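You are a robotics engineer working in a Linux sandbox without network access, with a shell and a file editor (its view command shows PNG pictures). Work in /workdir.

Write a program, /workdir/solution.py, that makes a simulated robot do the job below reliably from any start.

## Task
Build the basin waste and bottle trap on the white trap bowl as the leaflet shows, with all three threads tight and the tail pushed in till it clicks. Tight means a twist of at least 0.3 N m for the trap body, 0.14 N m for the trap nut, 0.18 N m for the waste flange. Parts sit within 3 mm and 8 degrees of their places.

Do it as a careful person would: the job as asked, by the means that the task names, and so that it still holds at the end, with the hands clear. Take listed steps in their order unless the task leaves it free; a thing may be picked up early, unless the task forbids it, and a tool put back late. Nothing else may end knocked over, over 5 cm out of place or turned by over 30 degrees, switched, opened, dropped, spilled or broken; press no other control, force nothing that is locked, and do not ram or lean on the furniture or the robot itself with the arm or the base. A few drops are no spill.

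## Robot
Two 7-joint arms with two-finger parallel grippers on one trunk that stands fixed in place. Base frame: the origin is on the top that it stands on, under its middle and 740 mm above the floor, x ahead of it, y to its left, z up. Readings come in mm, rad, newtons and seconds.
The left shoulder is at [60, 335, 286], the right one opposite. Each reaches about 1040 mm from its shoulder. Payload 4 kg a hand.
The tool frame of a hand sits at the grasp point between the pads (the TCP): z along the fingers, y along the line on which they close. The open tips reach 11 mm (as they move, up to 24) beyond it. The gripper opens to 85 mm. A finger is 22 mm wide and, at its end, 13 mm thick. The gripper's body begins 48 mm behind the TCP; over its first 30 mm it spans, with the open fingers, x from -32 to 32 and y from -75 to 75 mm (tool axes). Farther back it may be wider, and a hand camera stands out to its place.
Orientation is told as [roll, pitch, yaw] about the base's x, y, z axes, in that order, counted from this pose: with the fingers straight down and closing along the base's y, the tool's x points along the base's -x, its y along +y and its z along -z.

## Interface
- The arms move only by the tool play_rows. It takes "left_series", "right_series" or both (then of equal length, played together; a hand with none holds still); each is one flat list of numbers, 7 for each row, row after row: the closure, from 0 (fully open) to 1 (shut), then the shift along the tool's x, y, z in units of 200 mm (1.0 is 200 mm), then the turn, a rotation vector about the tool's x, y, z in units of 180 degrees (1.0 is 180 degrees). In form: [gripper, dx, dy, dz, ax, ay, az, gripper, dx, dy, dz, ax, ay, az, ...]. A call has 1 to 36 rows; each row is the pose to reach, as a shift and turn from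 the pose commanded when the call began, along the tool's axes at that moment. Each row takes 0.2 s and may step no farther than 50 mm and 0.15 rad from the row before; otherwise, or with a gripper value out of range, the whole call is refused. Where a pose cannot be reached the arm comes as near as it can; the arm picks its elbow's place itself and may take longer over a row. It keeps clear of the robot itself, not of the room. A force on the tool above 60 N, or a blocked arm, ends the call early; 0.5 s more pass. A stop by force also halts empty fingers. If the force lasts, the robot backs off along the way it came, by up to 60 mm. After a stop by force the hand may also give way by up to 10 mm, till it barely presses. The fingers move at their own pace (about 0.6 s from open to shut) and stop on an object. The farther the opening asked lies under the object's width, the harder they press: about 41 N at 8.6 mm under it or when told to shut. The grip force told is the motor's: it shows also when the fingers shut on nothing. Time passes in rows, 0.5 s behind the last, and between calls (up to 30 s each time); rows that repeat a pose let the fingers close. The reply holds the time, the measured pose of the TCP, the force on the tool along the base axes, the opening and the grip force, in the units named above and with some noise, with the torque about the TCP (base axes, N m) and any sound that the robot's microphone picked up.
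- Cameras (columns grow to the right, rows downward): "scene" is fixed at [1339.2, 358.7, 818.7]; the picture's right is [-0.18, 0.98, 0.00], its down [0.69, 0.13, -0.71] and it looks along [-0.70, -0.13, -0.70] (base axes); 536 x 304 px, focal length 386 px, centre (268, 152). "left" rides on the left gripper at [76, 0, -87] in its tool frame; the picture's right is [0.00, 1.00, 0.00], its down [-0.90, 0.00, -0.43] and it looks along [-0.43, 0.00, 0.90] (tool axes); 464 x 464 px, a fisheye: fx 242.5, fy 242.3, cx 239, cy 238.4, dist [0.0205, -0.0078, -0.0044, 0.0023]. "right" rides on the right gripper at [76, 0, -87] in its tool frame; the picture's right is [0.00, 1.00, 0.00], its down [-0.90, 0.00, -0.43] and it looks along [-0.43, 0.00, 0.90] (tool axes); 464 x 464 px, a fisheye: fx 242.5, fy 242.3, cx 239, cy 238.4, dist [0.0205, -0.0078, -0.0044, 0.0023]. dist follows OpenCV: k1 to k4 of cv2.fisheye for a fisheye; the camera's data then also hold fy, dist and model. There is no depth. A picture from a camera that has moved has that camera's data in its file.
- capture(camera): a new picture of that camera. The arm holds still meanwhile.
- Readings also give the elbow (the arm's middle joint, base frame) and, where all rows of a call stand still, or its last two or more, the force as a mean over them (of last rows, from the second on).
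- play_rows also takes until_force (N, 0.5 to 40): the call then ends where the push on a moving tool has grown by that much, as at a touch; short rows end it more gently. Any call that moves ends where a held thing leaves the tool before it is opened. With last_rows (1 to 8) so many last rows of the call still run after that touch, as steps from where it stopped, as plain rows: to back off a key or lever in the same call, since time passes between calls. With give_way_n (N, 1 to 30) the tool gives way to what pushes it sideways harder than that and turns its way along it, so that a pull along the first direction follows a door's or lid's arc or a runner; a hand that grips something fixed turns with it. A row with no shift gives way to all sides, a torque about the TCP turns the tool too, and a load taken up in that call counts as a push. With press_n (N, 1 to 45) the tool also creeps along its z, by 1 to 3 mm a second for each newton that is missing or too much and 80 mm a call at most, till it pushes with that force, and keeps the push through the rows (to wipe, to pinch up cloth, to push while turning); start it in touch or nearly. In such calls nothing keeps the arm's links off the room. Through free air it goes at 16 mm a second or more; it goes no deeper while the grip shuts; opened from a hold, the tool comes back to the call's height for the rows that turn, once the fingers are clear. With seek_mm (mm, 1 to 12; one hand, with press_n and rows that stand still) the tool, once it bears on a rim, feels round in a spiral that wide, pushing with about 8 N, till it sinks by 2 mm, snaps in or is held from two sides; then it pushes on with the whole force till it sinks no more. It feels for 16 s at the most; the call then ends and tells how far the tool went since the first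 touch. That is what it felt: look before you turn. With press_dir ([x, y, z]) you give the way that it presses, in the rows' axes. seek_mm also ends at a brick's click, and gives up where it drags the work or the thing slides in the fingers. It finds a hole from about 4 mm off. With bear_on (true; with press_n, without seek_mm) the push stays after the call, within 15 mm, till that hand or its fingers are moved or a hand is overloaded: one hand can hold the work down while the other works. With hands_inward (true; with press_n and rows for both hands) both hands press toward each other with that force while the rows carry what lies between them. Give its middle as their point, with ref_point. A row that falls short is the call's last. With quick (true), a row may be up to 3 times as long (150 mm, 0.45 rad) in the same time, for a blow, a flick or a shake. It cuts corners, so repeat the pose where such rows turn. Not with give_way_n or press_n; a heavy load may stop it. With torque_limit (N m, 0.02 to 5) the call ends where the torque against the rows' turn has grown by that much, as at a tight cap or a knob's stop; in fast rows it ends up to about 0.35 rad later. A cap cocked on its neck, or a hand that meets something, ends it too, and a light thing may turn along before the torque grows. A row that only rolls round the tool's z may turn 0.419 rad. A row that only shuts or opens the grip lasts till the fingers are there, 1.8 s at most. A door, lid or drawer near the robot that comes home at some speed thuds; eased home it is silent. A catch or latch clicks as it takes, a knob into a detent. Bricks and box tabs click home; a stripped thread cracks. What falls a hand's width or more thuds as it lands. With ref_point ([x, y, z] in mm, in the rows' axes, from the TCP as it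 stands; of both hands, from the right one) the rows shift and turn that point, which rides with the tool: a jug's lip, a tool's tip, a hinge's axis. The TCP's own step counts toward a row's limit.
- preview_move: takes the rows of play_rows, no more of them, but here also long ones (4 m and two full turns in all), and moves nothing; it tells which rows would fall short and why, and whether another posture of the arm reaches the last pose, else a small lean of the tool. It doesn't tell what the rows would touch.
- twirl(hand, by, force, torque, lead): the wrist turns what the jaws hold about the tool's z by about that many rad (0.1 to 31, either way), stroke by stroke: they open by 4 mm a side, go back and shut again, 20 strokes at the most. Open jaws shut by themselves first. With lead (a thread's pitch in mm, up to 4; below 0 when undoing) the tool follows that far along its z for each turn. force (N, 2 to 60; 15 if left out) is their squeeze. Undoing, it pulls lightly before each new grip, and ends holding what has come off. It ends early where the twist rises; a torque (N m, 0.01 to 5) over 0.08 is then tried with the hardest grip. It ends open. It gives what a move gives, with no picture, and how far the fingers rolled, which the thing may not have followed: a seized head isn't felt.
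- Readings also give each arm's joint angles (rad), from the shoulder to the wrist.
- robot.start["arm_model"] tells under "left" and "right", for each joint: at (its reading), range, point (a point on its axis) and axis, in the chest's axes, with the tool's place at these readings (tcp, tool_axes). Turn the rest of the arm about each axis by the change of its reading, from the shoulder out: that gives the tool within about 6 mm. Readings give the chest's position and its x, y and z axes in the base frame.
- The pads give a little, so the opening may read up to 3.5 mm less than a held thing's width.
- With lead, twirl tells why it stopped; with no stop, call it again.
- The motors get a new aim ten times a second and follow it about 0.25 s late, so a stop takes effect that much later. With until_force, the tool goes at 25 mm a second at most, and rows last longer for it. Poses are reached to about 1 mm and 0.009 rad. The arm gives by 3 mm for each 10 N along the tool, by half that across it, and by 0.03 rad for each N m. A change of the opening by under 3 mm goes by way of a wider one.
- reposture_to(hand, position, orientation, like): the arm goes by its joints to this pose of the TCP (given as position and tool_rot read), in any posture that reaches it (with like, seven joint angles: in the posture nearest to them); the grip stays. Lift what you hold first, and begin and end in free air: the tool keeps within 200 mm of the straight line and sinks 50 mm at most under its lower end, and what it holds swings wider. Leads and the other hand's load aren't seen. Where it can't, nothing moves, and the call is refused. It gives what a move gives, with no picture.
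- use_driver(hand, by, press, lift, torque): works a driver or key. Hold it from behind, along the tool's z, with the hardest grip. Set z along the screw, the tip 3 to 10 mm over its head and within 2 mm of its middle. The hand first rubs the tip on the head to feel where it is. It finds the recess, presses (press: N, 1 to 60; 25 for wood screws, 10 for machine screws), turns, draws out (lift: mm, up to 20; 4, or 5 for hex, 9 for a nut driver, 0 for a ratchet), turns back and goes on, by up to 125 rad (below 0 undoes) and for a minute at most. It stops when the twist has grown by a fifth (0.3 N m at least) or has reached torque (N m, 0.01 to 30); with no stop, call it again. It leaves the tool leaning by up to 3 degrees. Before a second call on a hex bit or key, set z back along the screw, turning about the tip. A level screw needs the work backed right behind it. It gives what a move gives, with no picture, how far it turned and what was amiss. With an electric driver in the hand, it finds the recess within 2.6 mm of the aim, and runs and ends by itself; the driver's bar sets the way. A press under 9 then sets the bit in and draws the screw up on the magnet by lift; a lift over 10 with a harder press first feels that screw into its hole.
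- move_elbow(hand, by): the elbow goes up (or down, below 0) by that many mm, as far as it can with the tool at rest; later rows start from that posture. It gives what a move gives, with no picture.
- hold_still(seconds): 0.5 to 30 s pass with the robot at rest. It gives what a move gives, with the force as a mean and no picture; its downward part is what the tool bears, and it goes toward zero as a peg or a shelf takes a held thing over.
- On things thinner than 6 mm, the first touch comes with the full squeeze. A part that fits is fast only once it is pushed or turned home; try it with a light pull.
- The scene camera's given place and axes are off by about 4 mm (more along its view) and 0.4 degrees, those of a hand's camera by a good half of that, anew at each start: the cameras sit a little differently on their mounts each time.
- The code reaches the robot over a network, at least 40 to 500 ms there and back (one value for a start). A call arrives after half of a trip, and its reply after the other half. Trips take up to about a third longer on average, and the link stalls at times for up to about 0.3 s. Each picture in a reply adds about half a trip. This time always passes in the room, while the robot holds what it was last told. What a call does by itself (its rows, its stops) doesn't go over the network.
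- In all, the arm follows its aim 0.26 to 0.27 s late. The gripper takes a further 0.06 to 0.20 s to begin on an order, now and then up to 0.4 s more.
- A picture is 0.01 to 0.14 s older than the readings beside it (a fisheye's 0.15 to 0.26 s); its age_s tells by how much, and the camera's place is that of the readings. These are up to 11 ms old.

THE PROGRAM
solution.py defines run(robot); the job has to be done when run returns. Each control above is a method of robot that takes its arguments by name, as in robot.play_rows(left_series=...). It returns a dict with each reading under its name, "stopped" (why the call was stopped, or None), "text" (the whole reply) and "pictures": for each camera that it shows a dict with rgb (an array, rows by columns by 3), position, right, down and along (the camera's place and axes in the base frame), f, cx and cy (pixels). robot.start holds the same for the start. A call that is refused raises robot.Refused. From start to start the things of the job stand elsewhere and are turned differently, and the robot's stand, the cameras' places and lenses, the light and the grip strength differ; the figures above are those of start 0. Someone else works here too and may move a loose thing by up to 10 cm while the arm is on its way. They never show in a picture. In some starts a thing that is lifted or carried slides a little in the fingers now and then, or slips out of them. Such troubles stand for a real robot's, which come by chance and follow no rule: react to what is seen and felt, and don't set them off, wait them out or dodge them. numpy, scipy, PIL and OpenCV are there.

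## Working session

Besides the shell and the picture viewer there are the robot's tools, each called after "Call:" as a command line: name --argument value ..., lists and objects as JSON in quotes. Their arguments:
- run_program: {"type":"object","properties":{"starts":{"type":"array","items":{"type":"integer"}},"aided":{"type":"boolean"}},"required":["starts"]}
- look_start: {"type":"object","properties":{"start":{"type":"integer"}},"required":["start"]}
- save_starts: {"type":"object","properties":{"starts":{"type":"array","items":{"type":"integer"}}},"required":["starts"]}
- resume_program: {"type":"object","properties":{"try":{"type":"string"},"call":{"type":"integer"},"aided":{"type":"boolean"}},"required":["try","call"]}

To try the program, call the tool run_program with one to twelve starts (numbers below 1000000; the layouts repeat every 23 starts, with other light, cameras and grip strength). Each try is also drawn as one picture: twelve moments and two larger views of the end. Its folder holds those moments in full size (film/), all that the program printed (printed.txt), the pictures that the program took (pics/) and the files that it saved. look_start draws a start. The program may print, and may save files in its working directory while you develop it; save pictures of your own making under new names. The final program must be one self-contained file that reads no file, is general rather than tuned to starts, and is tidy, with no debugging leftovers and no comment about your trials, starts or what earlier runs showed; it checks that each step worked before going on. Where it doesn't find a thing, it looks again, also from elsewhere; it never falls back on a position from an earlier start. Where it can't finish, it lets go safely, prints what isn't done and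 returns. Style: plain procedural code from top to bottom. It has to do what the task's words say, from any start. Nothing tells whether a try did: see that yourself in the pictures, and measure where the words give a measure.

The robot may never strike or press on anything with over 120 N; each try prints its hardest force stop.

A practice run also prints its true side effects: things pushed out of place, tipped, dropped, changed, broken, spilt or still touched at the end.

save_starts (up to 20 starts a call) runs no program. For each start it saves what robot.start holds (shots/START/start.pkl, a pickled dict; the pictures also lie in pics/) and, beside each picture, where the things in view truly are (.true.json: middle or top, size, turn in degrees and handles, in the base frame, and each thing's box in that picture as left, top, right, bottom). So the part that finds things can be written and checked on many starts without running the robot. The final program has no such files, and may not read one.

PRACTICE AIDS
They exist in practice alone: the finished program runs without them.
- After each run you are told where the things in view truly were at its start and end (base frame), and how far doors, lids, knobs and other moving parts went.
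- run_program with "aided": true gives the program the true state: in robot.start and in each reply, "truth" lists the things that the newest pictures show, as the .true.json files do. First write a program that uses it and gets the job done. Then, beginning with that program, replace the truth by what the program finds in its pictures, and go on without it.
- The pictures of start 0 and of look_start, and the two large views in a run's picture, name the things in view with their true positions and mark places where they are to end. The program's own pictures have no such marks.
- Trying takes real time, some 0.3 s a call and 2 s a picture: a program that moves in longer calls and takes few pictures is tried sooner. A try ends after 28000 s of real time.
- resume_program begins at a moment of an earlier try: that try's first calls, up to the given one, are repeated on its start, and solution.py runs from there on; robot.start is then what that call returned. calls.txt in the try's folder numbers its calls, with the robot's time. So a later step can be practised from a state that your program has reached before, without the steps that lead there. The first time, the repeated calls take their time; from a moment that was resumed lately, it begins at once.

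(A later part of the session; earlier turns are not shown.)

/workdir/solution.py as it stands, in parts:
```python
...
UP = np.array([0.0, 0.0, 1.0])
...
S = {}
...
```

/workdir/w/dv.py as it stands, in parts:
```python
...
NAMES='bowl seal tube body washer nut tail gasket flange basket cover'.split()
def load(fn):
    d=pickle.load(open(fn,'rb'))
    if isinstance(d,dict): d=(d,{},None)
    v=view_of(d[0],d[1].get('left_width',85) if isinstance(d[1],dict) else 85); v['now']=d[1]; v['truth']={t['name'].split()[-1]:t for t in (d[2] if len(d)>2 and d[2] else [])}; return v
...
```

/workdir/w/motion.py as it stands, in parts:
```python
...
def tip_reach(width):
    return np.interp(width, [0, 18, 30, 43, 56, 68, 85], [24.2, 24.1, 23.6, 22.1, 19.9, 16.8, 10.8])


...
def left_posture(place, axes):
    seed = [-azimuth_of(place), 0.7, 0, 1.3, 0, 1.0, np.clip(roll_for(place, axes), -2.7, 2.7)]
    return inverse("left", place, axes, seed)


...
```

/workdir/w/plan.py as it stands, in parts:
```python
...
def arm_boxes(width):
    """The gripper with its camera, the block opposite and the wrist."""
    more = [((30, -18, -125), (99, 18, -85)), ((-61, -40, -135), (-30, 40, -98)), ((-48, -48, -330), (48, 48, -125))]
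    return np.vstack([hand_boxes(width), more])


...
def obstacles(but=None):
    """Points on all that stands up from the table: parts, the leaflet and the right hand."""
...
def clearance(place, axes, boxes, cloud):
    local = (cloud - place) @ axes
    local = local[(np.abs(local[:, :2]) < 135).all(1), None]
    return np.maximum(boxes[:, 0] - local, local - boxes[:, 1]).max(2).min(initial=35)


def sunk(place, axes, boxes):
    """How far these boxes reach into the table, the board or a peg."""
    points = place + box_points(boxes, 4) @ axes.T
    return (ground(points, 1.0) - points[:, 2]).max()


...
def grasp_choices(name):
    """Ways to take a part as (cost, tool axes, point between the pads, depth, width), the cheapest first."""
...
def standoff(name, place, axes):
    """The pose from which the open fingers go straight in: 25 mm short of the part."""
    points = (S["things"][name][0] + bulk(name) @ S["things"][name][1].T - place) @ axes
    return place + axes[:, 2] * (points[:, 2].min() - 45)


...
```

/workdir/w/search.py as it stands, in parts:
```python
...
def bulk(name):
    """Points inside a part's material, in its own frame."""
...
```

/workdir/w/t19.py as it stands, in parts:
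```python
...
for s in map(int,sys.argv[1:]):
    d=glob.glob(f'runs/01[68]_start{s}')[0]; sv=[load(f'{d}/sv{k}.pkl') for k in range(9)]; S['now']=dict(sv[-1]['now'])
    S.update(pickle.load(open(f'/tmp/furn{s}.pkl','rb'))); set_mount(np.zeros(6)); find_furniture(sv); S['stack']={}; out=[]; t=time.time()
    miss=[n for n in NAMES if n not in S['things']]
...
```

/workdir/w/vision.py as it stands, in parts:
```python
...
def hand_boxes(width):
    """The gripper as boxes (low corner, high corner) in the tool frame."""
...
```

```bash
cd /workdir && cat > w/t20.py <<'E'
exec(open('w/dv.py').read())
S['closure']={'left':0,'right':0}
for s,n in ((28,'nut'),(41,'nut'),(33,'flange'),(25,'washer'),(38,'body'),(44,'basket')):
    d=glob.glob(f'runs/01[68]_start{s}')[0]; S['now']=dict(load(f'{d}/sv8.pkl')['now']); S.update(pickle.load(open(f'/tmp/furn{s}.pkl','rb')))
    for m in NAMES[:NAMES.index(n)]: S['things'].pop(m,None)
    foot,own=S['things'][n]; cloud,itself=obstacles(n),foot+bulk(n)@own.T; print(s,n,foot,own[:,2])
    for cost,axes,contact,depth,width in grasp_choices(n)[:(4 if s not in(38,44) else 60)][::(1 if s not in(38,44) else 6)]:
        boxes=np.vstack([arm_boxes(width+2),hand_boxes(width+SPARE)]); place=contact+axes[:,2]*(depth-tip_reach(width)); su=sunk(place,axes,boxes)
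        place=place+UP*max(0,su+.3+2*(1+axes[2,2])); a,_,dp=(contact-place)@axes
        print('  c%.2f pitch %.0f w%.0f sunk %.1f across %.1f depth %.1f self %.1f room %.1f'%(cost,np.degrees(np.arccos(np.clip(-axes[:,2]@own[:,2],-1,1))),width,su,a,tip_reach(width)-dp,clearance(place,axes,boxes,itself),clearance(place,axes,boxes,cloud)),[left_posture(p,axes) is not None for p in (place,standoff(n,place,axes))],axes[:,2])
E
python3 w/t20.py
```

```text
28 nut [348.43 294.76   7.61] [-0.2  -0.21  0.96]
  c0.14 pitch 0 w52 sunk -10.5 across 0.0 depth 6.0 self 1.4 room 35.0 [False, True] [ 0.2   0.21 -0.96]
  c0.14 pitch 0 w52 sunk -7.6 across 0.0 depth 6.0 self 1.2 room 35.0 [False, True] [ 0.2   0.21 -0.96]
  c0.15 pitch 0 w52 sunk -7.6 across 0.0 depth 6.0 self 1.2 room 35.0 [False, True] [ 0.2   0.21 -0.96]
  c0.17 pitch 0 w52 sunk -5.1 across 0.0 depth 6.0 self 1.3 room 35.0 [False, True] [ 0.2   0.21 -0.96]
41 nut [754.8  359.11  10.03] [ 0.21 -0.21  0.95]
  c0.11 pitch 0 w52 sunk -12.8 across 0.0 depth 6.0 self 1.7 room 34.6 [False, False] [-0.21  0.21 -0.95]
  c0.12 pitch 0 w52 sunk -9.8 across 0.0 depth 6.0 self 1.6 room 24.1 [False, False] [-0.21  0.21 -0.95]
  c0.13 pitch 0 w52 sunk -8.3 across 0.0 depth 6.0 self 1.4 room 35.0 [False, False] [-0.21  0.21 -0.95]
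  c0.16 pitch 0 w52 sunk -7.3 across 0.0 depth 6.0 self 1.9 room 15.4 [False, False] [-0.21  0.21 -0.95]
33 flange [741.38 401.79  10.26] [0.37 0.54 0.76]
  c0.47 pitch 0 w58 sunk -6.6 across 0.0 depth 4.5 self 1.9 room 35.0 [False, False] [-0.37 -0.54 -0.76]
  c0.53 pitch 0 w58 sunk -3.9 across 0.0 depth 4.5 self 2.2 room 35.0 [False, False] [-0.37 -0.54 -0.76]
  c0.54 pitch 0 w58 sunk -3.9 across 0.0 depth 4.5 self 2.5 room 35.0 [False, False] [-0.37 -0.54 -0.76]
  c0.60 pitch 0 w58 sunk -3.9 across -0.0 depth 4.5 self 2.5 room 35.0 [False, False] [-0.37 -0.54 -0.76]
25 washer [353.93 336.42   7.62] [-0.39  0.28  0.88]
  c0.25 pitch 0 w39 sunk -4.7 across 0.0 depth 4.5 self 1.9 room 33.6 [False, False] [ 0.39 -0.28 -0.88]
  c0.29 pitch 0 w39 sunk -0.7 across 0.0 depth 4.5 self 1.6 room 34.0 [False, False] [ 0.39 -0.28 -0.88]
  c0.29 pitch 0 w39 sunk -0.7 across 0.0 depth 4.5 self 1.6 room 26.1 [False, False] [ 0.39 -0.28 -0.88]
  c0.37 pitch 0 w39 sunk 2.6 across -1.3 depth 1.7 self 1.0 room 29.0 [False, False] [ 0.39 -0.28 -0.88]
38 body [721.83 438.62  31.1 ] [ 0.64  0.76 -0.06]
  c2.25 pitch 43 w43 sunk -13.9 across -0.0 depth 6.0 self 0.5 room 8.3 [False, False] [-0.5  -0.59 -0.63]
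  c2.43 pitch 43 w43 sunk -5.4 across -0.0 depth 6.0 self 0.2 room 3.2 [False, False] [-0.36 -0.71 -0.61]
  c2.46 pitch 33 w43 sunk 13.0 across 12.1 depth -0.9 self 1.0 room 9.0 [False, False] [-0.45 -0.76 -0.48]
  c2.56 pitch 38 w43 sunk -2.5 across 0.0 depth 5.0 self 1.8 room 5.3 [False, False] [-0.53 -0.63 -0.57]
  c2.62 pitch 53 w43 sunk -15.6 across 0.0 depth 5.0 self 1.8 room 5.8 [False, False] [-0.42 -0.5  -0.75]
  c2.70 pitch 48 w43 sunk -14.7 across 0.0 depth 6.0 self -0.3 room 8.7 [False, False] [-0.46 -0.55 -0.7 ]
  c2.73 pitch 38 w43 sunk 1.6 across 2.3 depth 3.5 self 0.7 room 2.0 [False, False] [-0.41 -0.73 -0.55]
  c2.75 pitch 48 w43 sunk -6.2 across -0.0 depth 5.0 self 0.9 room 8.8 [False, False] [-0.61 -0.43 -0.67]
  c2.79 pitch 67 w43 sunk -7.7 across -0.0 depth 6.0 self 0.9 room 10.7 [False, False] [-0.47 -0.19 -0.86]
  c2.86 pitch 38 w52 sunk -1.6 across 0.0 depth 8.0 self -6.0 room 11.1 [False, False] [-0.53 -0.63 -0.57]
44 basket [760.77 416.41  14.05] [0.73 0.67 0.12]
  c1.99 pitch 38 w9 sunk -5.7 across -0.0 depth 7.0 self 1.7 room 35.0 [False, False] [-0.52 -0.48 -0.71]
  c2.13 pitch 53 w9 sunk -6.8 across -0.0 depth 7.0 self 1.6 room 35.0 [False, False] [-0.37 -0.34 -0.86]
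  c2.19 pitch 43 w9 sunk -0.3 across 0.3 depth 6.6 self 1.3 room 35.0 [False, False] [-0.59 -0.31 -0.74]
  c2.24 pitch 24 w9 sunk 16.7 across 14.9 depth -2.0 self 1.7 room 35.0 [False, False] [-0.56 -0.66 -0.5 ]
  c2.31 pitch 43 w24 sunk -4.2 across -0.0 depth 5.0 self 1.9 room 35.0 [False, False] [-0.47 -0.43 -0.77]
  c2.40 pitch 57 w9 sunk -1.7 across -0.0 depth 7.0 self 1.4 room 35.0 [False, False] [-0.47 -0.13 -0.87]
  c2.48 pitch 43 w24 sunk 2.8 across 2.2 depth 2.3 self 0.5 room 35.0 [False, False] [-0.35 -0.57 -0.74]
  c2.52 pitch 62 w9 sunk -2.3 across -0.0 depth 7.0 self 1.7 room 35.0 [False, False] [-0.11 -0.41 -0.91]
  c2.53 pitch 48 w24 sunk 2.3 across 1.7 depth 2.6 self 0.5 room 35.0 [False, False] [-0.56 -0.25 -0.79]
  c2.56 pitch 24 w9 sunk 0.3 across -1.3 depth 6.2 self 1.4 room 35.0 [False, False] [-0.7 -0.5 -0.5]
```

```bash
cd /workdir && ls w && wc -l w/*.py && cat w/motion.py
```

```text
a.png
aid.py
aid0.py
aid0t.py
b.png
bundle.py
cal.pkl
dev.py
dv.py
kin.py
last.sh
leaf0.png
leaf1.png
leaf2.png
leaf3.png
leaf4.png
leaf5.png
leaf6.png
lib0.py
lib1.py
motion.py
ov.py
ov.txt
ov0.png
ov1.png
ov2.png
ov2.py
ov3.png
plan.py
rect.py
search.py
shapes.py
show.py
t1.py
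t10.py
t11.py
t12.py
t13.py
t14.py
t15.py
t16.py
t17.py
t18.py
t19.py
t2.py
t20.py
t3.py
t4.py
t5.py
t6.py
t7.py
t8.py
t9.py
vision.py
vision_old.py
    20 w/aid.py
    45 w/aid0.py
    48 w/aid0t.py
    48 w/bundle.py
    28 w/dev.py
    36 w/dv.py
    21 w/kin.py
    40 w/lib0.py
    77 w/lib1.py
   178 w/motion.py
    15 w/ov.py
    12 w/ov2.py
   222 w/plan.py
    24 w/rect.py
   293 w/search.py
    53 w/shapes.py
    18 w/show.py
    11 w/t1.py
     4 w/t10.py
    20 w/t11.py
    11 w/t12.py
    11 w/t13.py
    13 w/t14.py
    17 w/t15.py
     8 w/t16.py
    17 w/t17.py
    16 w/t18.py
    24 w/t19.py
    18 w/t2.py
    10 w/t20.py
    10 w/t3.py
    12 w/t4.py
    13 w/t5.py
    17 w/t6.py
    16 w/t7.py
     8 w/t8.py
    42 w/t9.py
   303 w/vision.py
   169 w/vision_old.py
  1948 total
from functools import lru_cache

import numpy as np
import cv2
from scipy.ndimage import maximum_filter1d
from scipy.spatial import cKDTree
from scipy.spatial.transform import Rotation

UP = np.array([0.0, 0.0, 1.0])
TOOL_DOWN = np.diag([-1.0, 1.0, -1.0])
SHOULDER = np.array([60.0, 335.0, 286.0])
S = {}


def unit(v):
    v = np.asarray(v, float)
    return v / (np.linalg.norm(v) + 1e-12)


def turn(vector):
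    return Rotation.from_rotvec(vector).as_matrix()


def turn_of(matrix):
    return Rotation.from_matrix(matrix).as_rotvec()


def heading(angle):
    return np.array([np.cos(angle), np.sin(angle), 0.0])


def swing(a, b):
    """The shortest turn that takes direction a to direction b."""
    c = np.cross(a, b)
    return turn(unit(c) * np.arctan2(np.linalg.norm(c), np.dot(a, b)))


def tool(yaw, back=UP):
    """Tool axes for a yaw, with the wrist in direction `back` from the fingers."""
    return swing(UP, unit(back)) @ turn(UP * yaw) @ TOOL_DOWN


def yaw_of(axes):
    level = swing(-axes[:, 2], UP) @ axes
    return np.arctan2(-level[1, 0], -level[0, 0])


def wrap(angle):
    return (angle + np.pi) % (2 * np.pi) - np.pi


def tip_reach(width):
    return np.interp(width, [0, 18, 30, 43, 56, 68, 85], [24.2, 24.1, 23.6, 22.1, 19.9, 16.8, 10.8])


def call(name, **arguments):
    reply = getattr(S["robot"], name)(**arguments)
    S["now"].update(reply)
    S["heard"] += "".join(line for line in reply["text"].splitlines() if line.startswith("heard"))
    return reply


def pose(hand="left"):
    now = S["now"]
    axes = Rotation.from_euler("xyz", now[hand + "_tool_rot"]).as_matrix() @ TOOL_DOWN
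    return np.array(now[hand + "_position"], float), axes


def forward(hand, joints):
    model = S["model"][hand]
    rot, shift, axes, points = np.eye(3), S["chest"], [], []
    for axis, point, angle in zip(model["axis"], model["point"], joints - model["at"]):
        axes.append(rot @ axis)
        points.append(rot @ point + shift)
        step = cv2.Rodrigues(unit(axis) * angle)[0]
        shift = rot @ (point - step @ point) + shift
        rot = rot @ step
    place = rot @ model["tcp"] + shift
    jacobian = np.vstack([np.cross(axes, place - np.array(points)).T / 300, np.array(axes).T])
    return place, rot @ np.array(model["tool_axes"]).T, jacobian


def inverse(hand, place, axes, seed):
    joints = np.array(seed, float)
    limits = np.array(S["model"][hand]["range"]) + [0.12, -0.12]
    limits[3] += [0.2, 0.1]
    for _ in range(40):
        p, r, jacobian = forward(hand, joints)
        error = np.r_[(place - p) / 300, turn_of(axes @ r.T)]
        size = np.linalg.norm(error)
        if size < 2e-3:
            return joints
        step = jacobian.T @ np.linalg.solve(jacobian @ jacobian.T + 2e-3 * np.eye(6), error * min(1, 0.4 / size))
        joints = np.clip(joints + step, limits[:, 0], limits[:, 1])
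    return None


def azimuth_of(place):
    return np.arctan2(place[1] - SHOULDER[1], place[0] - SHOULDER[0])


def roll_for(place, axes):
    """About where the left wrist's last joint stands at this pose."""
    return wrap(np.pi + azimuth_of(place) - yaw_of(axes))


def left_posture(place, axes):
    seed = [-azimuth_of(place), 0.7, 0, 1.3, 0, 1.0, np.clip(roll_for(place, axes), -2.7, 2.7)]
    return inverse("left", place, axes, seed)


def reposture(hand, place, axes, like):
    angles = Rotation.from_matrix(axes @ TOOL_DOWN).as_euler("xyz")
    return call("reposture_to", hand=hand, position=np.array(place, float).tolist(), orientation=angles.tolist(),
                like=np.array(like, float).tolist())


def play(hand, path, **options):
    start, axes = pose(hand)
    rows = []
    for place, rot in path:
        rows += [S["closure"][hand], *(axes.T @ (place - start) / 200), *(turn_of(axes.T @ rot) / np.pi)]
    return call("play_rows", **{hand + "_series": [float(v) for v in rows]}, **options)


def line_to(goal, goal_axes, hand, pace):
    """Poses on the straight way to a goal; the left wrist rolls on the side that its joint allows."""
    place, axes = pose(hand)
    yaw, spin = yaw_of(axes), wrap(yaw_of(goal_axes) - yaw_of(axes))
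    if hand == "left" and abs(spin) > 0.3:
        allowed = S["now"]["left_joint angles"][6] - roll_for(goal, goal_axes) + azimuth_of(goal) - azimuth_of(place)
        spin += 2 * np.pi * round((allowed - spin) / (2 * np.pi))
    lean = np.linalg.norm(goal_axes[:, 2] - axes[:, 2]) * 1.15
    count = int(np.ceil(max(np.linalg.norm(goal - place) / pace, (abs(spin) + lean) / 0.135, 1)))
    return [(place + k * (goal - place), tool(yaw + k * spin, -(1 - k) * axes[:, 2] - k * goal_axes[:, 2]))
            for k in np.arange(1, count + 1) / count]


def follow(path, hand="left", **options):
    """Play a path in as few calls as may be. Tells whether it ran to its end."""
    while path:
        axes = pose(hand)[1]
        count = 1
        while count < min(36, len(path)) and np.linalg.norm(turn_of(axes.T @ path[count][1])) < 2.95:
            count += 1
        if play(hand, path[:count], **options)["stopped"]:
            return False
        if len(path) > count and np.linalg.norm(pose(hand)[0] - path[count - 1][0]) > 8:
            return False
        path = path[count:]
    return True


def move(place, axes=None, hand="left", pace=40.0, **options):
    axes = pose(hand)[1] if axes is None else axes
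    return follow(line_to(np.array(place, float), axes, hand, pace), hand, **options)


def settle(place, axes, hand="left", within=0.3):
    for _ in range(4):
        p, r = pose(hand)
        if np.linalg.norm(p - place) < within and np.linalg.norm(turn_of(r.T @ axes)) < 0.006:
            return
        move(place, axes, hand)


def shift(vector, hand="left", pace=40.0, **options):
    return move(pose(hand)[0] + vector, None, hand, pace, **options)


def jaws(width, hand="left"):
    S["closure"][hand] = float(np.clip(1 - width / 85.3, 0, 1))
    rest(hand)
    return S["now"][hand + "_width"]


def rest(hand="left"):
    play(hand, [pose(hand)])
```

```bash
cd /workdir && cat w/shapes.py w/vision.py
```

```text
# Sections of the parts as (radius, height above the foot) corners, in mm.
PROFILE = {
    "bowl": [(0, 0), (27.8, 0), (28, 45.5), (24.2, 45.5), (24.4, 59.6), (21.1, 59.8), (21, 4), (0, 4)],
    "seal": [(24.2, 1), (28, 0.6), (28, 2.9), (24, 2.9)],
    "tube": [(12, 0), (14.2, 0), (14.2, 89.6), (12, 89.8)],
    "body": [(24.7, 0), (28.3, 0), (28.7, 13.2), (25.9, 13.4), (26.1, 59.1), (22, 61.9), (22.2, 77.6), (17.4, 77.5),
             (17.7, 54), (14.2, 54), (14.8, 46), (21, 44), (21.2, 14), (24.1, 14)],
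    "outlet": [(13, 18), (16.5, 18), (16.5, 39.6), (18.3, 39.6), (18.4, 50.2), (13.2, 50)],
    "washer": [(16.3, 1), (17.2, 1.2), (19.3, 8.1), (16.2, 8.3)],
    "nut": [(23.2, 0), (26.2, 0), (26.1, 20.2), (16.8, 20), (17, 18.2), (22.5, 17)],
    "tail": [(13.4, 0), (15.8, 0), (16.4, 63), (26.2, 71.2), (27, 76), (18.7, 75.7), (18, 81.2), (16.1, 80),
             (16.6, 68), (13, 67.5)],
    "gasket": [(19, 0.3), (25.6, 0.8), (26.8, 4.7), (19.7, 4.5)],
    "flange": [(13.6, 0), (16, 0), (16, 11), (28, 11.8), (28.8, 17.2), (15.8, 17.2), (15.9, 15), (13.6, 14)],
    "basket": [(0, 0), (12.1, 0), (12.3, 17), (15.2, 17), (15.4, 18.7), (10.6, 18.8), (10.6, 2), (4.6, 2), (4, 42),
               (0, 42)],
    "cover": [(4.5, 0), (7.4, 0), (7.4, 15), (22.7, 15.2), (23.8, 21), (0, 26), (0, 15), (4.5, 15)],
}
PROFILE["barrel"] = PROFILE["body"]
OUTLET_HEIGHT = 34.0
BOARD = np.array([165.0, 117.5, 14.0])
PEGS = [(-120.2, -77.8, 26.5, 24), (-128.7, 72.1, 14, 24), (48.1, -77.8, 25, 24), (108.9, 72.1, 16, 24),
        (-20.5, -6.4, 19, 28), (60.8, -5.7, 11, 31)]
LEAFLET = np.array([210.0, 193.0, 265.0])


# The parts in the leaflet's order. support: the share of its outline that pictures show as edges. tilts: how it may
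# lie, in degrees. grips: (height on its axis, depth behind the finger tips, width). on: the part that centres it.
# rest and seat: the height of its foot when set on and when home. thread: (pitch, twist needed, twist aimed at).
PARTS = {
    "bowl": dict(support=0.7, tilts=(15, 90, 180), grips=[(35, 10, 55.7), (22, 10, 55.7)], seat=0),
    "seal": dict(support=0.7, tilts=(15, 30), peg=0, grips=[(2.5, 2.2, 55.6)], on="bowl", rest=46.5, seat=46),
    "tube": dict(support=0.65, tilts=(90,), peg=1, grips=[(78, 10, 28.6)], on="bowl", rest=4, seat=4),
    "body": dict(support=0.5, tilts=(16, 92, 180), grips=[(70, 6, 43.2), (74, 5, 43.2), (50, 8, 51.5), (7, 5, 56.5)],
                 on="bowl", rest=56, seat=50, thread=(2.0, 0.3, 0.42)),
    "washer": dict(support=0.6, tilts=(15, 30, 45), grips=[(7, 4.5, 38.7)], on="body", rest=125.5, seat=125),
    "nut": dict(support=0.68, tilts=(17, 34, 90, 180), grips=[(12, 6, 52.3)], on="body", rest=123, seat=117,
                thread=(2.0, 0.14, 0.22)),
    "tail": dict(support=0.55, tilts=(82, 180), peg=3, grips=[(73.5, 4.5, 52.3), (45, 8, 32)], on="nut", rest=98,
                 seat=98),
    "gasket": dict(support=0.7, tilts=(15, 30), peg=2, grips=[(2.8, 2.5, 53)], on="tail", rest=174, seat=174),
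    "flange": dict(support=0.6, tilts=(20, 40, 160, 180), grips=[(14.5, 4.5, 58.5)], on="tail", rest=172.6, seat=168,
                   thread=(1.5, 0.18, 0.28)),
    "basket": dict(support=0.62, tilts=(20, 82, 110, 145), grips=[(35, 7, 8.8), (8, 5, 24.4)], on="flange", rest=166,
                   seat=166),
    "cover": dict(support=0.65, tilts=(22, 44, 160, 180), grips=[(18.5, 4.5, 47)], on="basket", rest=193, seat=193),
}

# Hand poses (x, y, z, yaw in degrees, outward lean) whose views together cover the left arm's part of the table.
LOOKOUTS = [(430, 340, 250, 135, 0), (600, 440, 250, 135, 0), (730, 540, 230, 135, 0.35), (760, 540, 230, 215, 0.45),
            (640, 380, 230, 225, 0.1), (640, 260, 230, 300, 0), (460, 230, 230, 225, 0), (420, 70, 230, 225, 0),
            (380, 130, 230, 135, 0)]


CAMERA_PLACE = np.array([76.0, 0.0, -87.0])
CAMERA_AXES = np.array([[0, 1, 0], [-0.9028, 0, -0.4301], [-0.4301, 0, 0.9028]]).T


def hand_boxes(width):
    """The gripper as boxes (low corner, high corner) in the tool frame."""
    half, tip = width / 2, tip_reach(width)
    side = [((-11, half, tip - 38), (11, half + 13, tip)),
            ((-20, half, tip - 56), (20, half + 20, tip - 36)),
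            ((-15, half + 10, tip - 58), (15, min(half + 40, 76), tip - 38)),
            ((-20, min(half, 12 + half * 0.3), -62), (20, 76, tip - 52))]
    side += [((a[0], -b[1], a[2]), (b[0], -a[1], b[2])) for a, b in side]
    return np.array(side + [((-20, -45, -80), (20, 45, -50)), ((-38, -45, -300), (38, 45, -72))], float)


def behind_hand(rays, width):
    """Which of these points, given from the camera in tool axes, the gripper hides."""
    boxes = hand_boxes(width)
    rays = rays[:, None] + 1e-9
    a, b = (boxes[:, 0] - 1.5 - CAMERA_PLACE) / rays, (boxes[:, 1] + 1.5 - CAMERA_PLACE) / rays
    enter, leave = np.minimum(a, b).max(2), np.maximum(a, b).min(2)
    return ((enter < leave) & (enter < 1) & (leave > 0)).any(1)


def view_of(picture, width):
    """A hand camera's picture with its lens, its pose and its field of edge directions."""
    view = dict(picture, image=picture["rgb"].astype(np.float32), width=width)
    u, _, v = np.linalg.svd(np.stack([picture[k] for k in ("right", "down", "along")], 1))
    view["axes"] = u @ v
    x, y = np.meshgrid(*[np.arange(1.5, n, 4) for n in picture["rgb"].shape[1::-1]])
    x, y = (x.ravel() - view["cx"]) / view["f"], (y.ravel() - view["cy"]) / view["f"]
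    angle = np.hypot(x, y) + 1e-9
    rays = np.c_[x * np.sin(angle) / angle, y * np.sin(angle) / angle, np.cos(angle)] @ CAMERA_AXES.T
    clear = (angle < 1.0) & ~behind_hand(rays * 1000, width)
    clear = cv2.resize(clear.reshape(len(picture["rgb"]) // 4, -1).astype(np.float32), picture["rgb"].shape[1::-1])
    clear[:3] = clear[-3:] = clear[:, :3] = clear[:, -3:] = 0
    smooth = cv2.GaussianBlur(view["image"], (0, 0), 0.7)
    gx, gy = cv2.Sobel(smooth, -1, 1, 0) / 8, cv2.Sobel(smooth, -1, 0, 1) / 8
    xx, yy, xy = (gx * gx).sum(2), (gy * gy).sum(2), (gx * gy).sum(2)
    field = np.dstack([xx - yy, 2 * xy]) * (clear / (xx + yy + 12 ** 2))[..., None]
    view["field"] = view["free"] = np.dstack([cv2.GaussianBlur(field, (0, 0), 1.0), clear]).astype(np.float32)
    return view


def look():
    rest()
    picture = S["robot"].capture(camera="left")["pictures"]["left"]
    return view_of(picture, S["now"]["left_width"])


def eye_of(view):
    return view["position"] + view["axes"] @ S["mount"][:3]


def project(view, points):
    local = (points - eye_of(view)) @ (view["axes"] @ S["mount turn"])
    radius = np.hypot(local[..., 0], local[..., 1]) + 1e-9
    angle = np.arctan2(radius, local[..., 2])
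    k, square = view["dist"], angle * angle
    scale = angle * (1 + square * (k[0] + square * (k[1] + square * (k[2] + square * k[3])))) / radius
    return local[..., :2] * scale[..., None] * [view["f"], view["fy"]] + [view["cx"], view["cy"]]


def set_mount(mount):
    """The camera's error on its mount: shift in mm and turn in hundredths of a rad, in the camera's axes."""
    S["mount"], S["mount turn"] = mount, turn(mount[3:] / 100)


def sample(image, pixels):
    flat = pixels.reshape(-1, 2).astype(np.float32)
    count = len(flat)
    flat = np.resize(flat, (count // 256 + 1, 256, 2))
    values = cv2.remap(image, flat, None, cv2.INTER_LINEAR, borderMode=cv2.BORDER_REPLICATE)
    return values.reshape(-1, *image.shape[2:])[:count].reshape(*pixels.shape[:-1], *image.shape[2:])


def in_sight(view, points):
    pixels = project(view, points)
    good = (pixels > 4).all(1) & (pixels < np.array(view["image"].shape[1::-1]) - 5).all(1)
    good &= np.hypot(*(pixels - [view["cx"], view["cy"]]).T) < view["f"]
    return good & ~behind_hand((points - view["position"]) @ view["axes"] @ CAMERA_AXES.T, view["width"])


def pieces(name, foot, axes):
    """The solids of revolution that make up a part."""
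    solids = [(name, foot, axes)]
    if name == "body":
        solids.append(("outlet", foot + axes[:, 2] * OUTLET_HEIGHT, axes[:, [1, 2, 0]]))
    return solids


@lru_cache(None)
def extent(name):
    return np.max(PROFILE[name], 0)


def middle(name, foot, axes):
    return foot + axes[:, 2] * (extent(name)[1] / 2 if name in PROFILE else 0)


@lru_cache(None)
def section(name):
    grid = np.zeros((400, 130), np.uint8)
    corners = np.array(PROFILE[name], float)
    corners[corners[:, 0] == 0, 0] = -1
    cv2.fillPoly(grid, [np.round((corners + [0, 1]) * 4 * 16).astype(np.int32)], 1, shift=4)
    return cv2.erode(grid, np.ones((3, 3), np.uint8)) > 0


def hidden(eye, points, solids):
    steps = np.r_[0.8:12:0.8, 12:130:1.6]
    rays = eye - points
    rays /= np.linalg.norm(rays, axis=1, keepdims=True)
    blocked = np.zeros(len(points), bool)
    for name, foot, axes in solids:
        local = ((points - foot) @ axes)[:, None] + (rays @ axes)[:, None] * steps[:, None]
        column = np.minimum(np.hypot(local[..., 0], local[..., 1]) * 4 + 0.5, 129).astype(int)
        row = np.clip(local[..., 2] * 4 + 4.5, 0, 399).astype(int)
        blocked |= section(name)[row, column].any(1)
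    return blocked


def contours(name, foot, axes, eye, spacing):
    """Rows (point, tangent, weight, corner) on the rims and side lines of one solid that face the eye."""
    local = (eye - foot) @ axes
    far, toward = np.hypot(local[0], local[1]) + 1e-6, np.arctan2(local[1], local[0])
    corners = np.array(PROFILE[name], float)
    sides = np.roll(corners, -1, 0) - corners
    lengths = np.linalg.norm(sides, axis=1)
    normals = sides[:, ::-1] * [1, -1] / lengths[:, None]
    rows = []
    for k, (r, z) in enumerate(corners):
        if r > 0:
            count = max(int(2 * np.pi * r / spacing), 8)
            a = np.arange(count) * 2 * np.pi / count
            front = [n[0] * (far * np.cos(a) - r) + n[1] * (local[2] - z) > 0 for n in (normals[k - 1], normals[k])]
            convex = sides[k - 1, 0] * sides[k, 1] - sides[k - 1, 1] * sides[k, 0] > 0
            weight = np.where(front[0] & front[1], 0.4 if convex else 0.15, (front[0] | front[1]) * 1.0 * convex)
            a = a + toward
            rows.append(np.c_[r * np.cos(a), r * np.sin(a), z + 0 * a, -np.sin(a), np.cos(a), 0 * a, weight, k + 0 * a])
        if normals[k, 0] > 0.5 and lengths[k] > max(spacing, 4):
            cosine = (r - normals[k, 1] * (local[2] - z) / normals[k, 0]) / far
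            count = int(lengths[k] / spacing)
            radii, heights = (corners[k] + sides[k] * (np.arange(count)[:, None] + 0.5) / count).T
            for a in (toward + sign * np.arccos(cosine) for sign in (-1, 1) if abs(cosine) < 0.9):
                along = np.r_[sides[k, 0] * np.cos(a), sides[k, 0] * np.sin(a), sides[k, 1]] / lengths[k]
                rows.append(np.c_[radii * np.cos(a), radii * np.sin(a), heights, np.tile([*along, 1, k + 0.5], (count, 1))])
    rows = np.vstack(rows)
    rows = rows[rows[:, 6] > 0]
    return np.c_[foot + rows[:, :3] @ axes.T, rows[:, 3:6] @ axes.T, rows[:, 6], rows[:, 7] + 100 * (name == "outlet")]


@lru_cache(20000)
def seen_from(name, azimuth, elevation, distance, spacing):
    """The visible outline of a part in its own frame."""
    solids = pieces(name, np.zeros(3), np.eye(3))
    eye = middle(*solids[0]) + distance * (heading(azimuth) * np.cos(elevation) + UP * np.sin(elevation))
    rows = np.vstack([contours(*solid, eye, spacing) for solid in solids])
    return rows[~hidden(eye, rows[:, :3], solids)]


@lru_cache(None)
def wire(name):
    """The edges of the board or the leaflet as rows like those of an outline."""
    x, y, z = BOARD if name == "board" else LEAFLET
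    if name == "board":
        lines = [np.array([(x, y, z), (-x, y, z), (-x, -y, z), (x, -y, z), (x, y, z)])]
        lines += [np.array([[u, v, top] + radius * heading(a) for a in np.linspace(0, 2 * np.pi, 17)])
                  for u, v, radius, top in PEGS[4:]]
    else:
        lines = [np.array([(-x, y / 2, z / 2), (-x, 0, 0), (x, 0, 0), (x, y / 2, z / 2)])]
    rows = []
    for line in lines:
        for a, b in zip(line, line[1:]):
            count = int(np.linalg.norm(b - a) / 8) + 1
            rows += [[*(a + (b - a) * (k + 0.5) / count), *unit(b - a), 1, 0] for k in range(count)]
    return np.array(rows)


def outline(view, name, foot, axes, spacing=2.5):
    """Points, tangents, weights and corner numbers of the edges that a thing shows to this view."""
    if name in PROFILE:
        ray = (eye_of(view) - middle(name, foot, axes)) @ axes
        distance, azimuth, step = np.linalg.norm(ray), np.arctan2(ray[1], ray[0]), spacing / 70
        own = round(azimuth / step / 2) * step * 2 if name == "body" else 0.0
        rows = seen_from(name, own, round(np.arcsin(ray[2] / distance) / step) * step,
                         np.exp(round(np.log(distance) / step / 3) * step * 3), spacing)
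        axes = axes if name == "body" else axes @ cv2.Rodrigues(UP * azimuth)[0]
    else:
        rows = wire(name)
    return foot + rows[:, :3] @ axes.T, rows[:, 3:6] @ axes.T, rows[:, 6], rows[:, 7]


def visible_outline(view, name, foot, axes, others=()):
    edges = outline(view, name, foot, axes)
    keep = in_sight(view, edges[0])
    solids = [solid for other in others for solid in pieces(*other)]
    if solids:
        keep[keep] = ~hidden(eye_of(view), edges[0][keep], solids)
    return [values[keep] for values in edges]


def image_motion(view, points, tangents):
    """Pixels of outline points, their motion for a mm along each base axis, and the outline's normals there."""
    pixels = project(view, points + np.array([[0, 0, 0], [0.1, 0, 0], [0, 0.1, 0], [0, 0, 0.1]])[:, None])
    motion = (pixels[1:] - pixels[0]) * 10
    along = np.einsum("kni,nk->ni", motion, tangents)
    along /= np.linalg.norm(along, axis=1, keepdims=True) + 1e-9
    return pixels[0], motion, along[:, ::-1] * [1, -1]


def find_edges(view, pixels, normals, reach):
    """For each outline point the nearest strong image edge across it: its offset and how clear it is (0 to 1)."""
    steps = np.arange(-reach - 1.5, reach + 1.6, 0.5)
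    along = normals[:, ::-1] * [1, -1]
    grid = (pixels[:, None] + normals[:, None] * steps[:, None])[None] + along[:, None] * np.array([-1.3, 0, 1.3])[:, None, None, None]
    strips = sample(view["image"], grid)
    colours = strips.mean(0)
    slope = np.linalg.norm(colours[:, 3:] - colours[:, :-3], axis=2) / 1.5
    steps = steps[3:] - 0.75
    inner = slope[:, 1:-1]
    peaks = (inner >= slope[:, :-2]) & (inner > slope[:, 2:])
    merit = peaks * np.sqrt(inner) * np.exp(-0.5 * (steps[1:-1] / (0.7 * reach)) ** 2)
    best, each = merit.argmax(1) + 1, np.arange(len(pixels))
    low, mid, high = slope[each, best - 1], slope[each, best], slope[each, best + 1]
    offset = steps[best] + 0.25 * np.clip((high - low) / np.maximum(2 * mid - low - high, 1e-6), -1, 1)
    askew = np.linalg.norm(strips[2, each, best + 1] - strips[0, each, best + 1], axis=1) / 2.6
    return offset, (merit.max(1) > 0) * mid ** 2 / (mid ** 2 + 4 * askew ** 2 + 10 ** 2)


def equations(name, foot, axes, views, reach, others=()):
    """Normal equations that move a thing (6) and the camera's mount (6) onto the edges in the views."""
    matrix, vector = np.zeros((12, 12)), np.zeros(12)
    for view in views:
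        points, tangents, weights, _ = visible_outline(view, name, foot, axes, others)
        if len(points) < 8:
            continue
        pixels, motion, normals = image_motion(view, points, tangents)
        offsets, clearness = find_edges(view, pixels, normals, reach)
        weights = weights * clearness / (1 + (offsets / (0.45 * reach)) ** 2) ** 2
        slope = np.einsum("kni,ni->nk", motion, normals)
        rows = np.c_[slope, np.cross(points - middle(name, foot, axes), slope) / 100,
                     -slope @ view["axes"], -np.cross(points - eye_of(view), slope) @ view["axes"] / 100]
        matrix += rows.T @ (rows * weights[:, None])
        vector += rows.T @ (weights * offsets)
    return matrix, vector


def with_prior(name, start, foot, axes, freedom, matrix, vector):
    """Add to the equations how far (mm, hundredths of a rad, in its own axes) a thing may be from where it began."""
    frame = np.kron(np.eye(2), start[1])
    stiffness = frame @ np.diag(1 / np.array(freedom, float) ** 2) @ frame.T
    moved = np.r_[middle(name, foot, axes) - middle(name, *start), turn_of(axes @ start[1].T) * 100]
    return matrix[:6, :6] + stiffness, vector[:6] - stiffness @ moved


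def stepped(name, foot, axes, step):
    turned = turn(step[3:] / 100) @ axes
    return middle(name, foot, axes) + step[:3] - middle(name, 0, turned), turned


def fit(name, foot, axes, views, freedom, reaches=(5, 4, 3, 2.5, 2, 2), others=()):
    """The pose near this one at which the thing's outline lies on the edges in the views."""
    start = foot, axes
    for reach in reaches:
        system = with_prior(name, start, foot, axes, freedom, *equations(name, foot, axes, views, reach, others))
        foot, axes = stepped(name, foot, axes, 1.3 * np.linalg.solve(*system))
    return foot, axes


def calibrate(sightings, reaches):
    """Fit the camera's mount together with things (name, foot, axes, views, freedom) seen from several sides."""
    poses = [sighting[1:3] for sighting in sightings]
    stiffness = np.diag(1 / np.array([1.5, 1.5, 3, 0.4, 0.4, 0.4]) ** 2)
    for reach in reaches:
        total, pull, blocks = stiffness.copy(), -stiffness @ S["mount"], []
        for (name, *start, views, freedom), current in zip(sightings, poses):
            matrix, vector = equations(name, *current, views, reach)
            own, own_pull = with_prior(name, start, *current, freedom, matrix, vector)
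            block = np.linalg.solve(own, np.c_[matrix[:6, 6:], own_pull])
            total += matrix[6:, 6:] - matrix[6:, :6] @ block[:, :6]
            pull += vector[6:] - matrix[6:, :6] @ block[:, 6]
            blocks.append(block)
        step = np.linalg.solve(total, pull)
        set_mount(S["mount"] + 1.3 * step)
        poses = [stepped(sighting[0], *current, 1.3 * (block[:, 6] - block[:, :6] @ step))
                 for sighting, current, block in zip(sightings, poses, blocks)]
    return poses


def support(name, foot, axes, views, others=()):
    """The share of the thing's outline that lies on clear edges in the views."""
    found = total = 0
    for view in views:
        points, tangents, weights, _ = visible_outline(view, name, foot, axes, others)
        if len(points) >= 8:
            pixels, _, normals = image_motion(view, points, tangents)
            offsets, clearness = find_edges(view, pixels, normals, 2)
            found += weights @ (clearness * np.exp(-offsets ** 2 / 1.3))
            total += weights.sum()
    return found / (total + 10)
```

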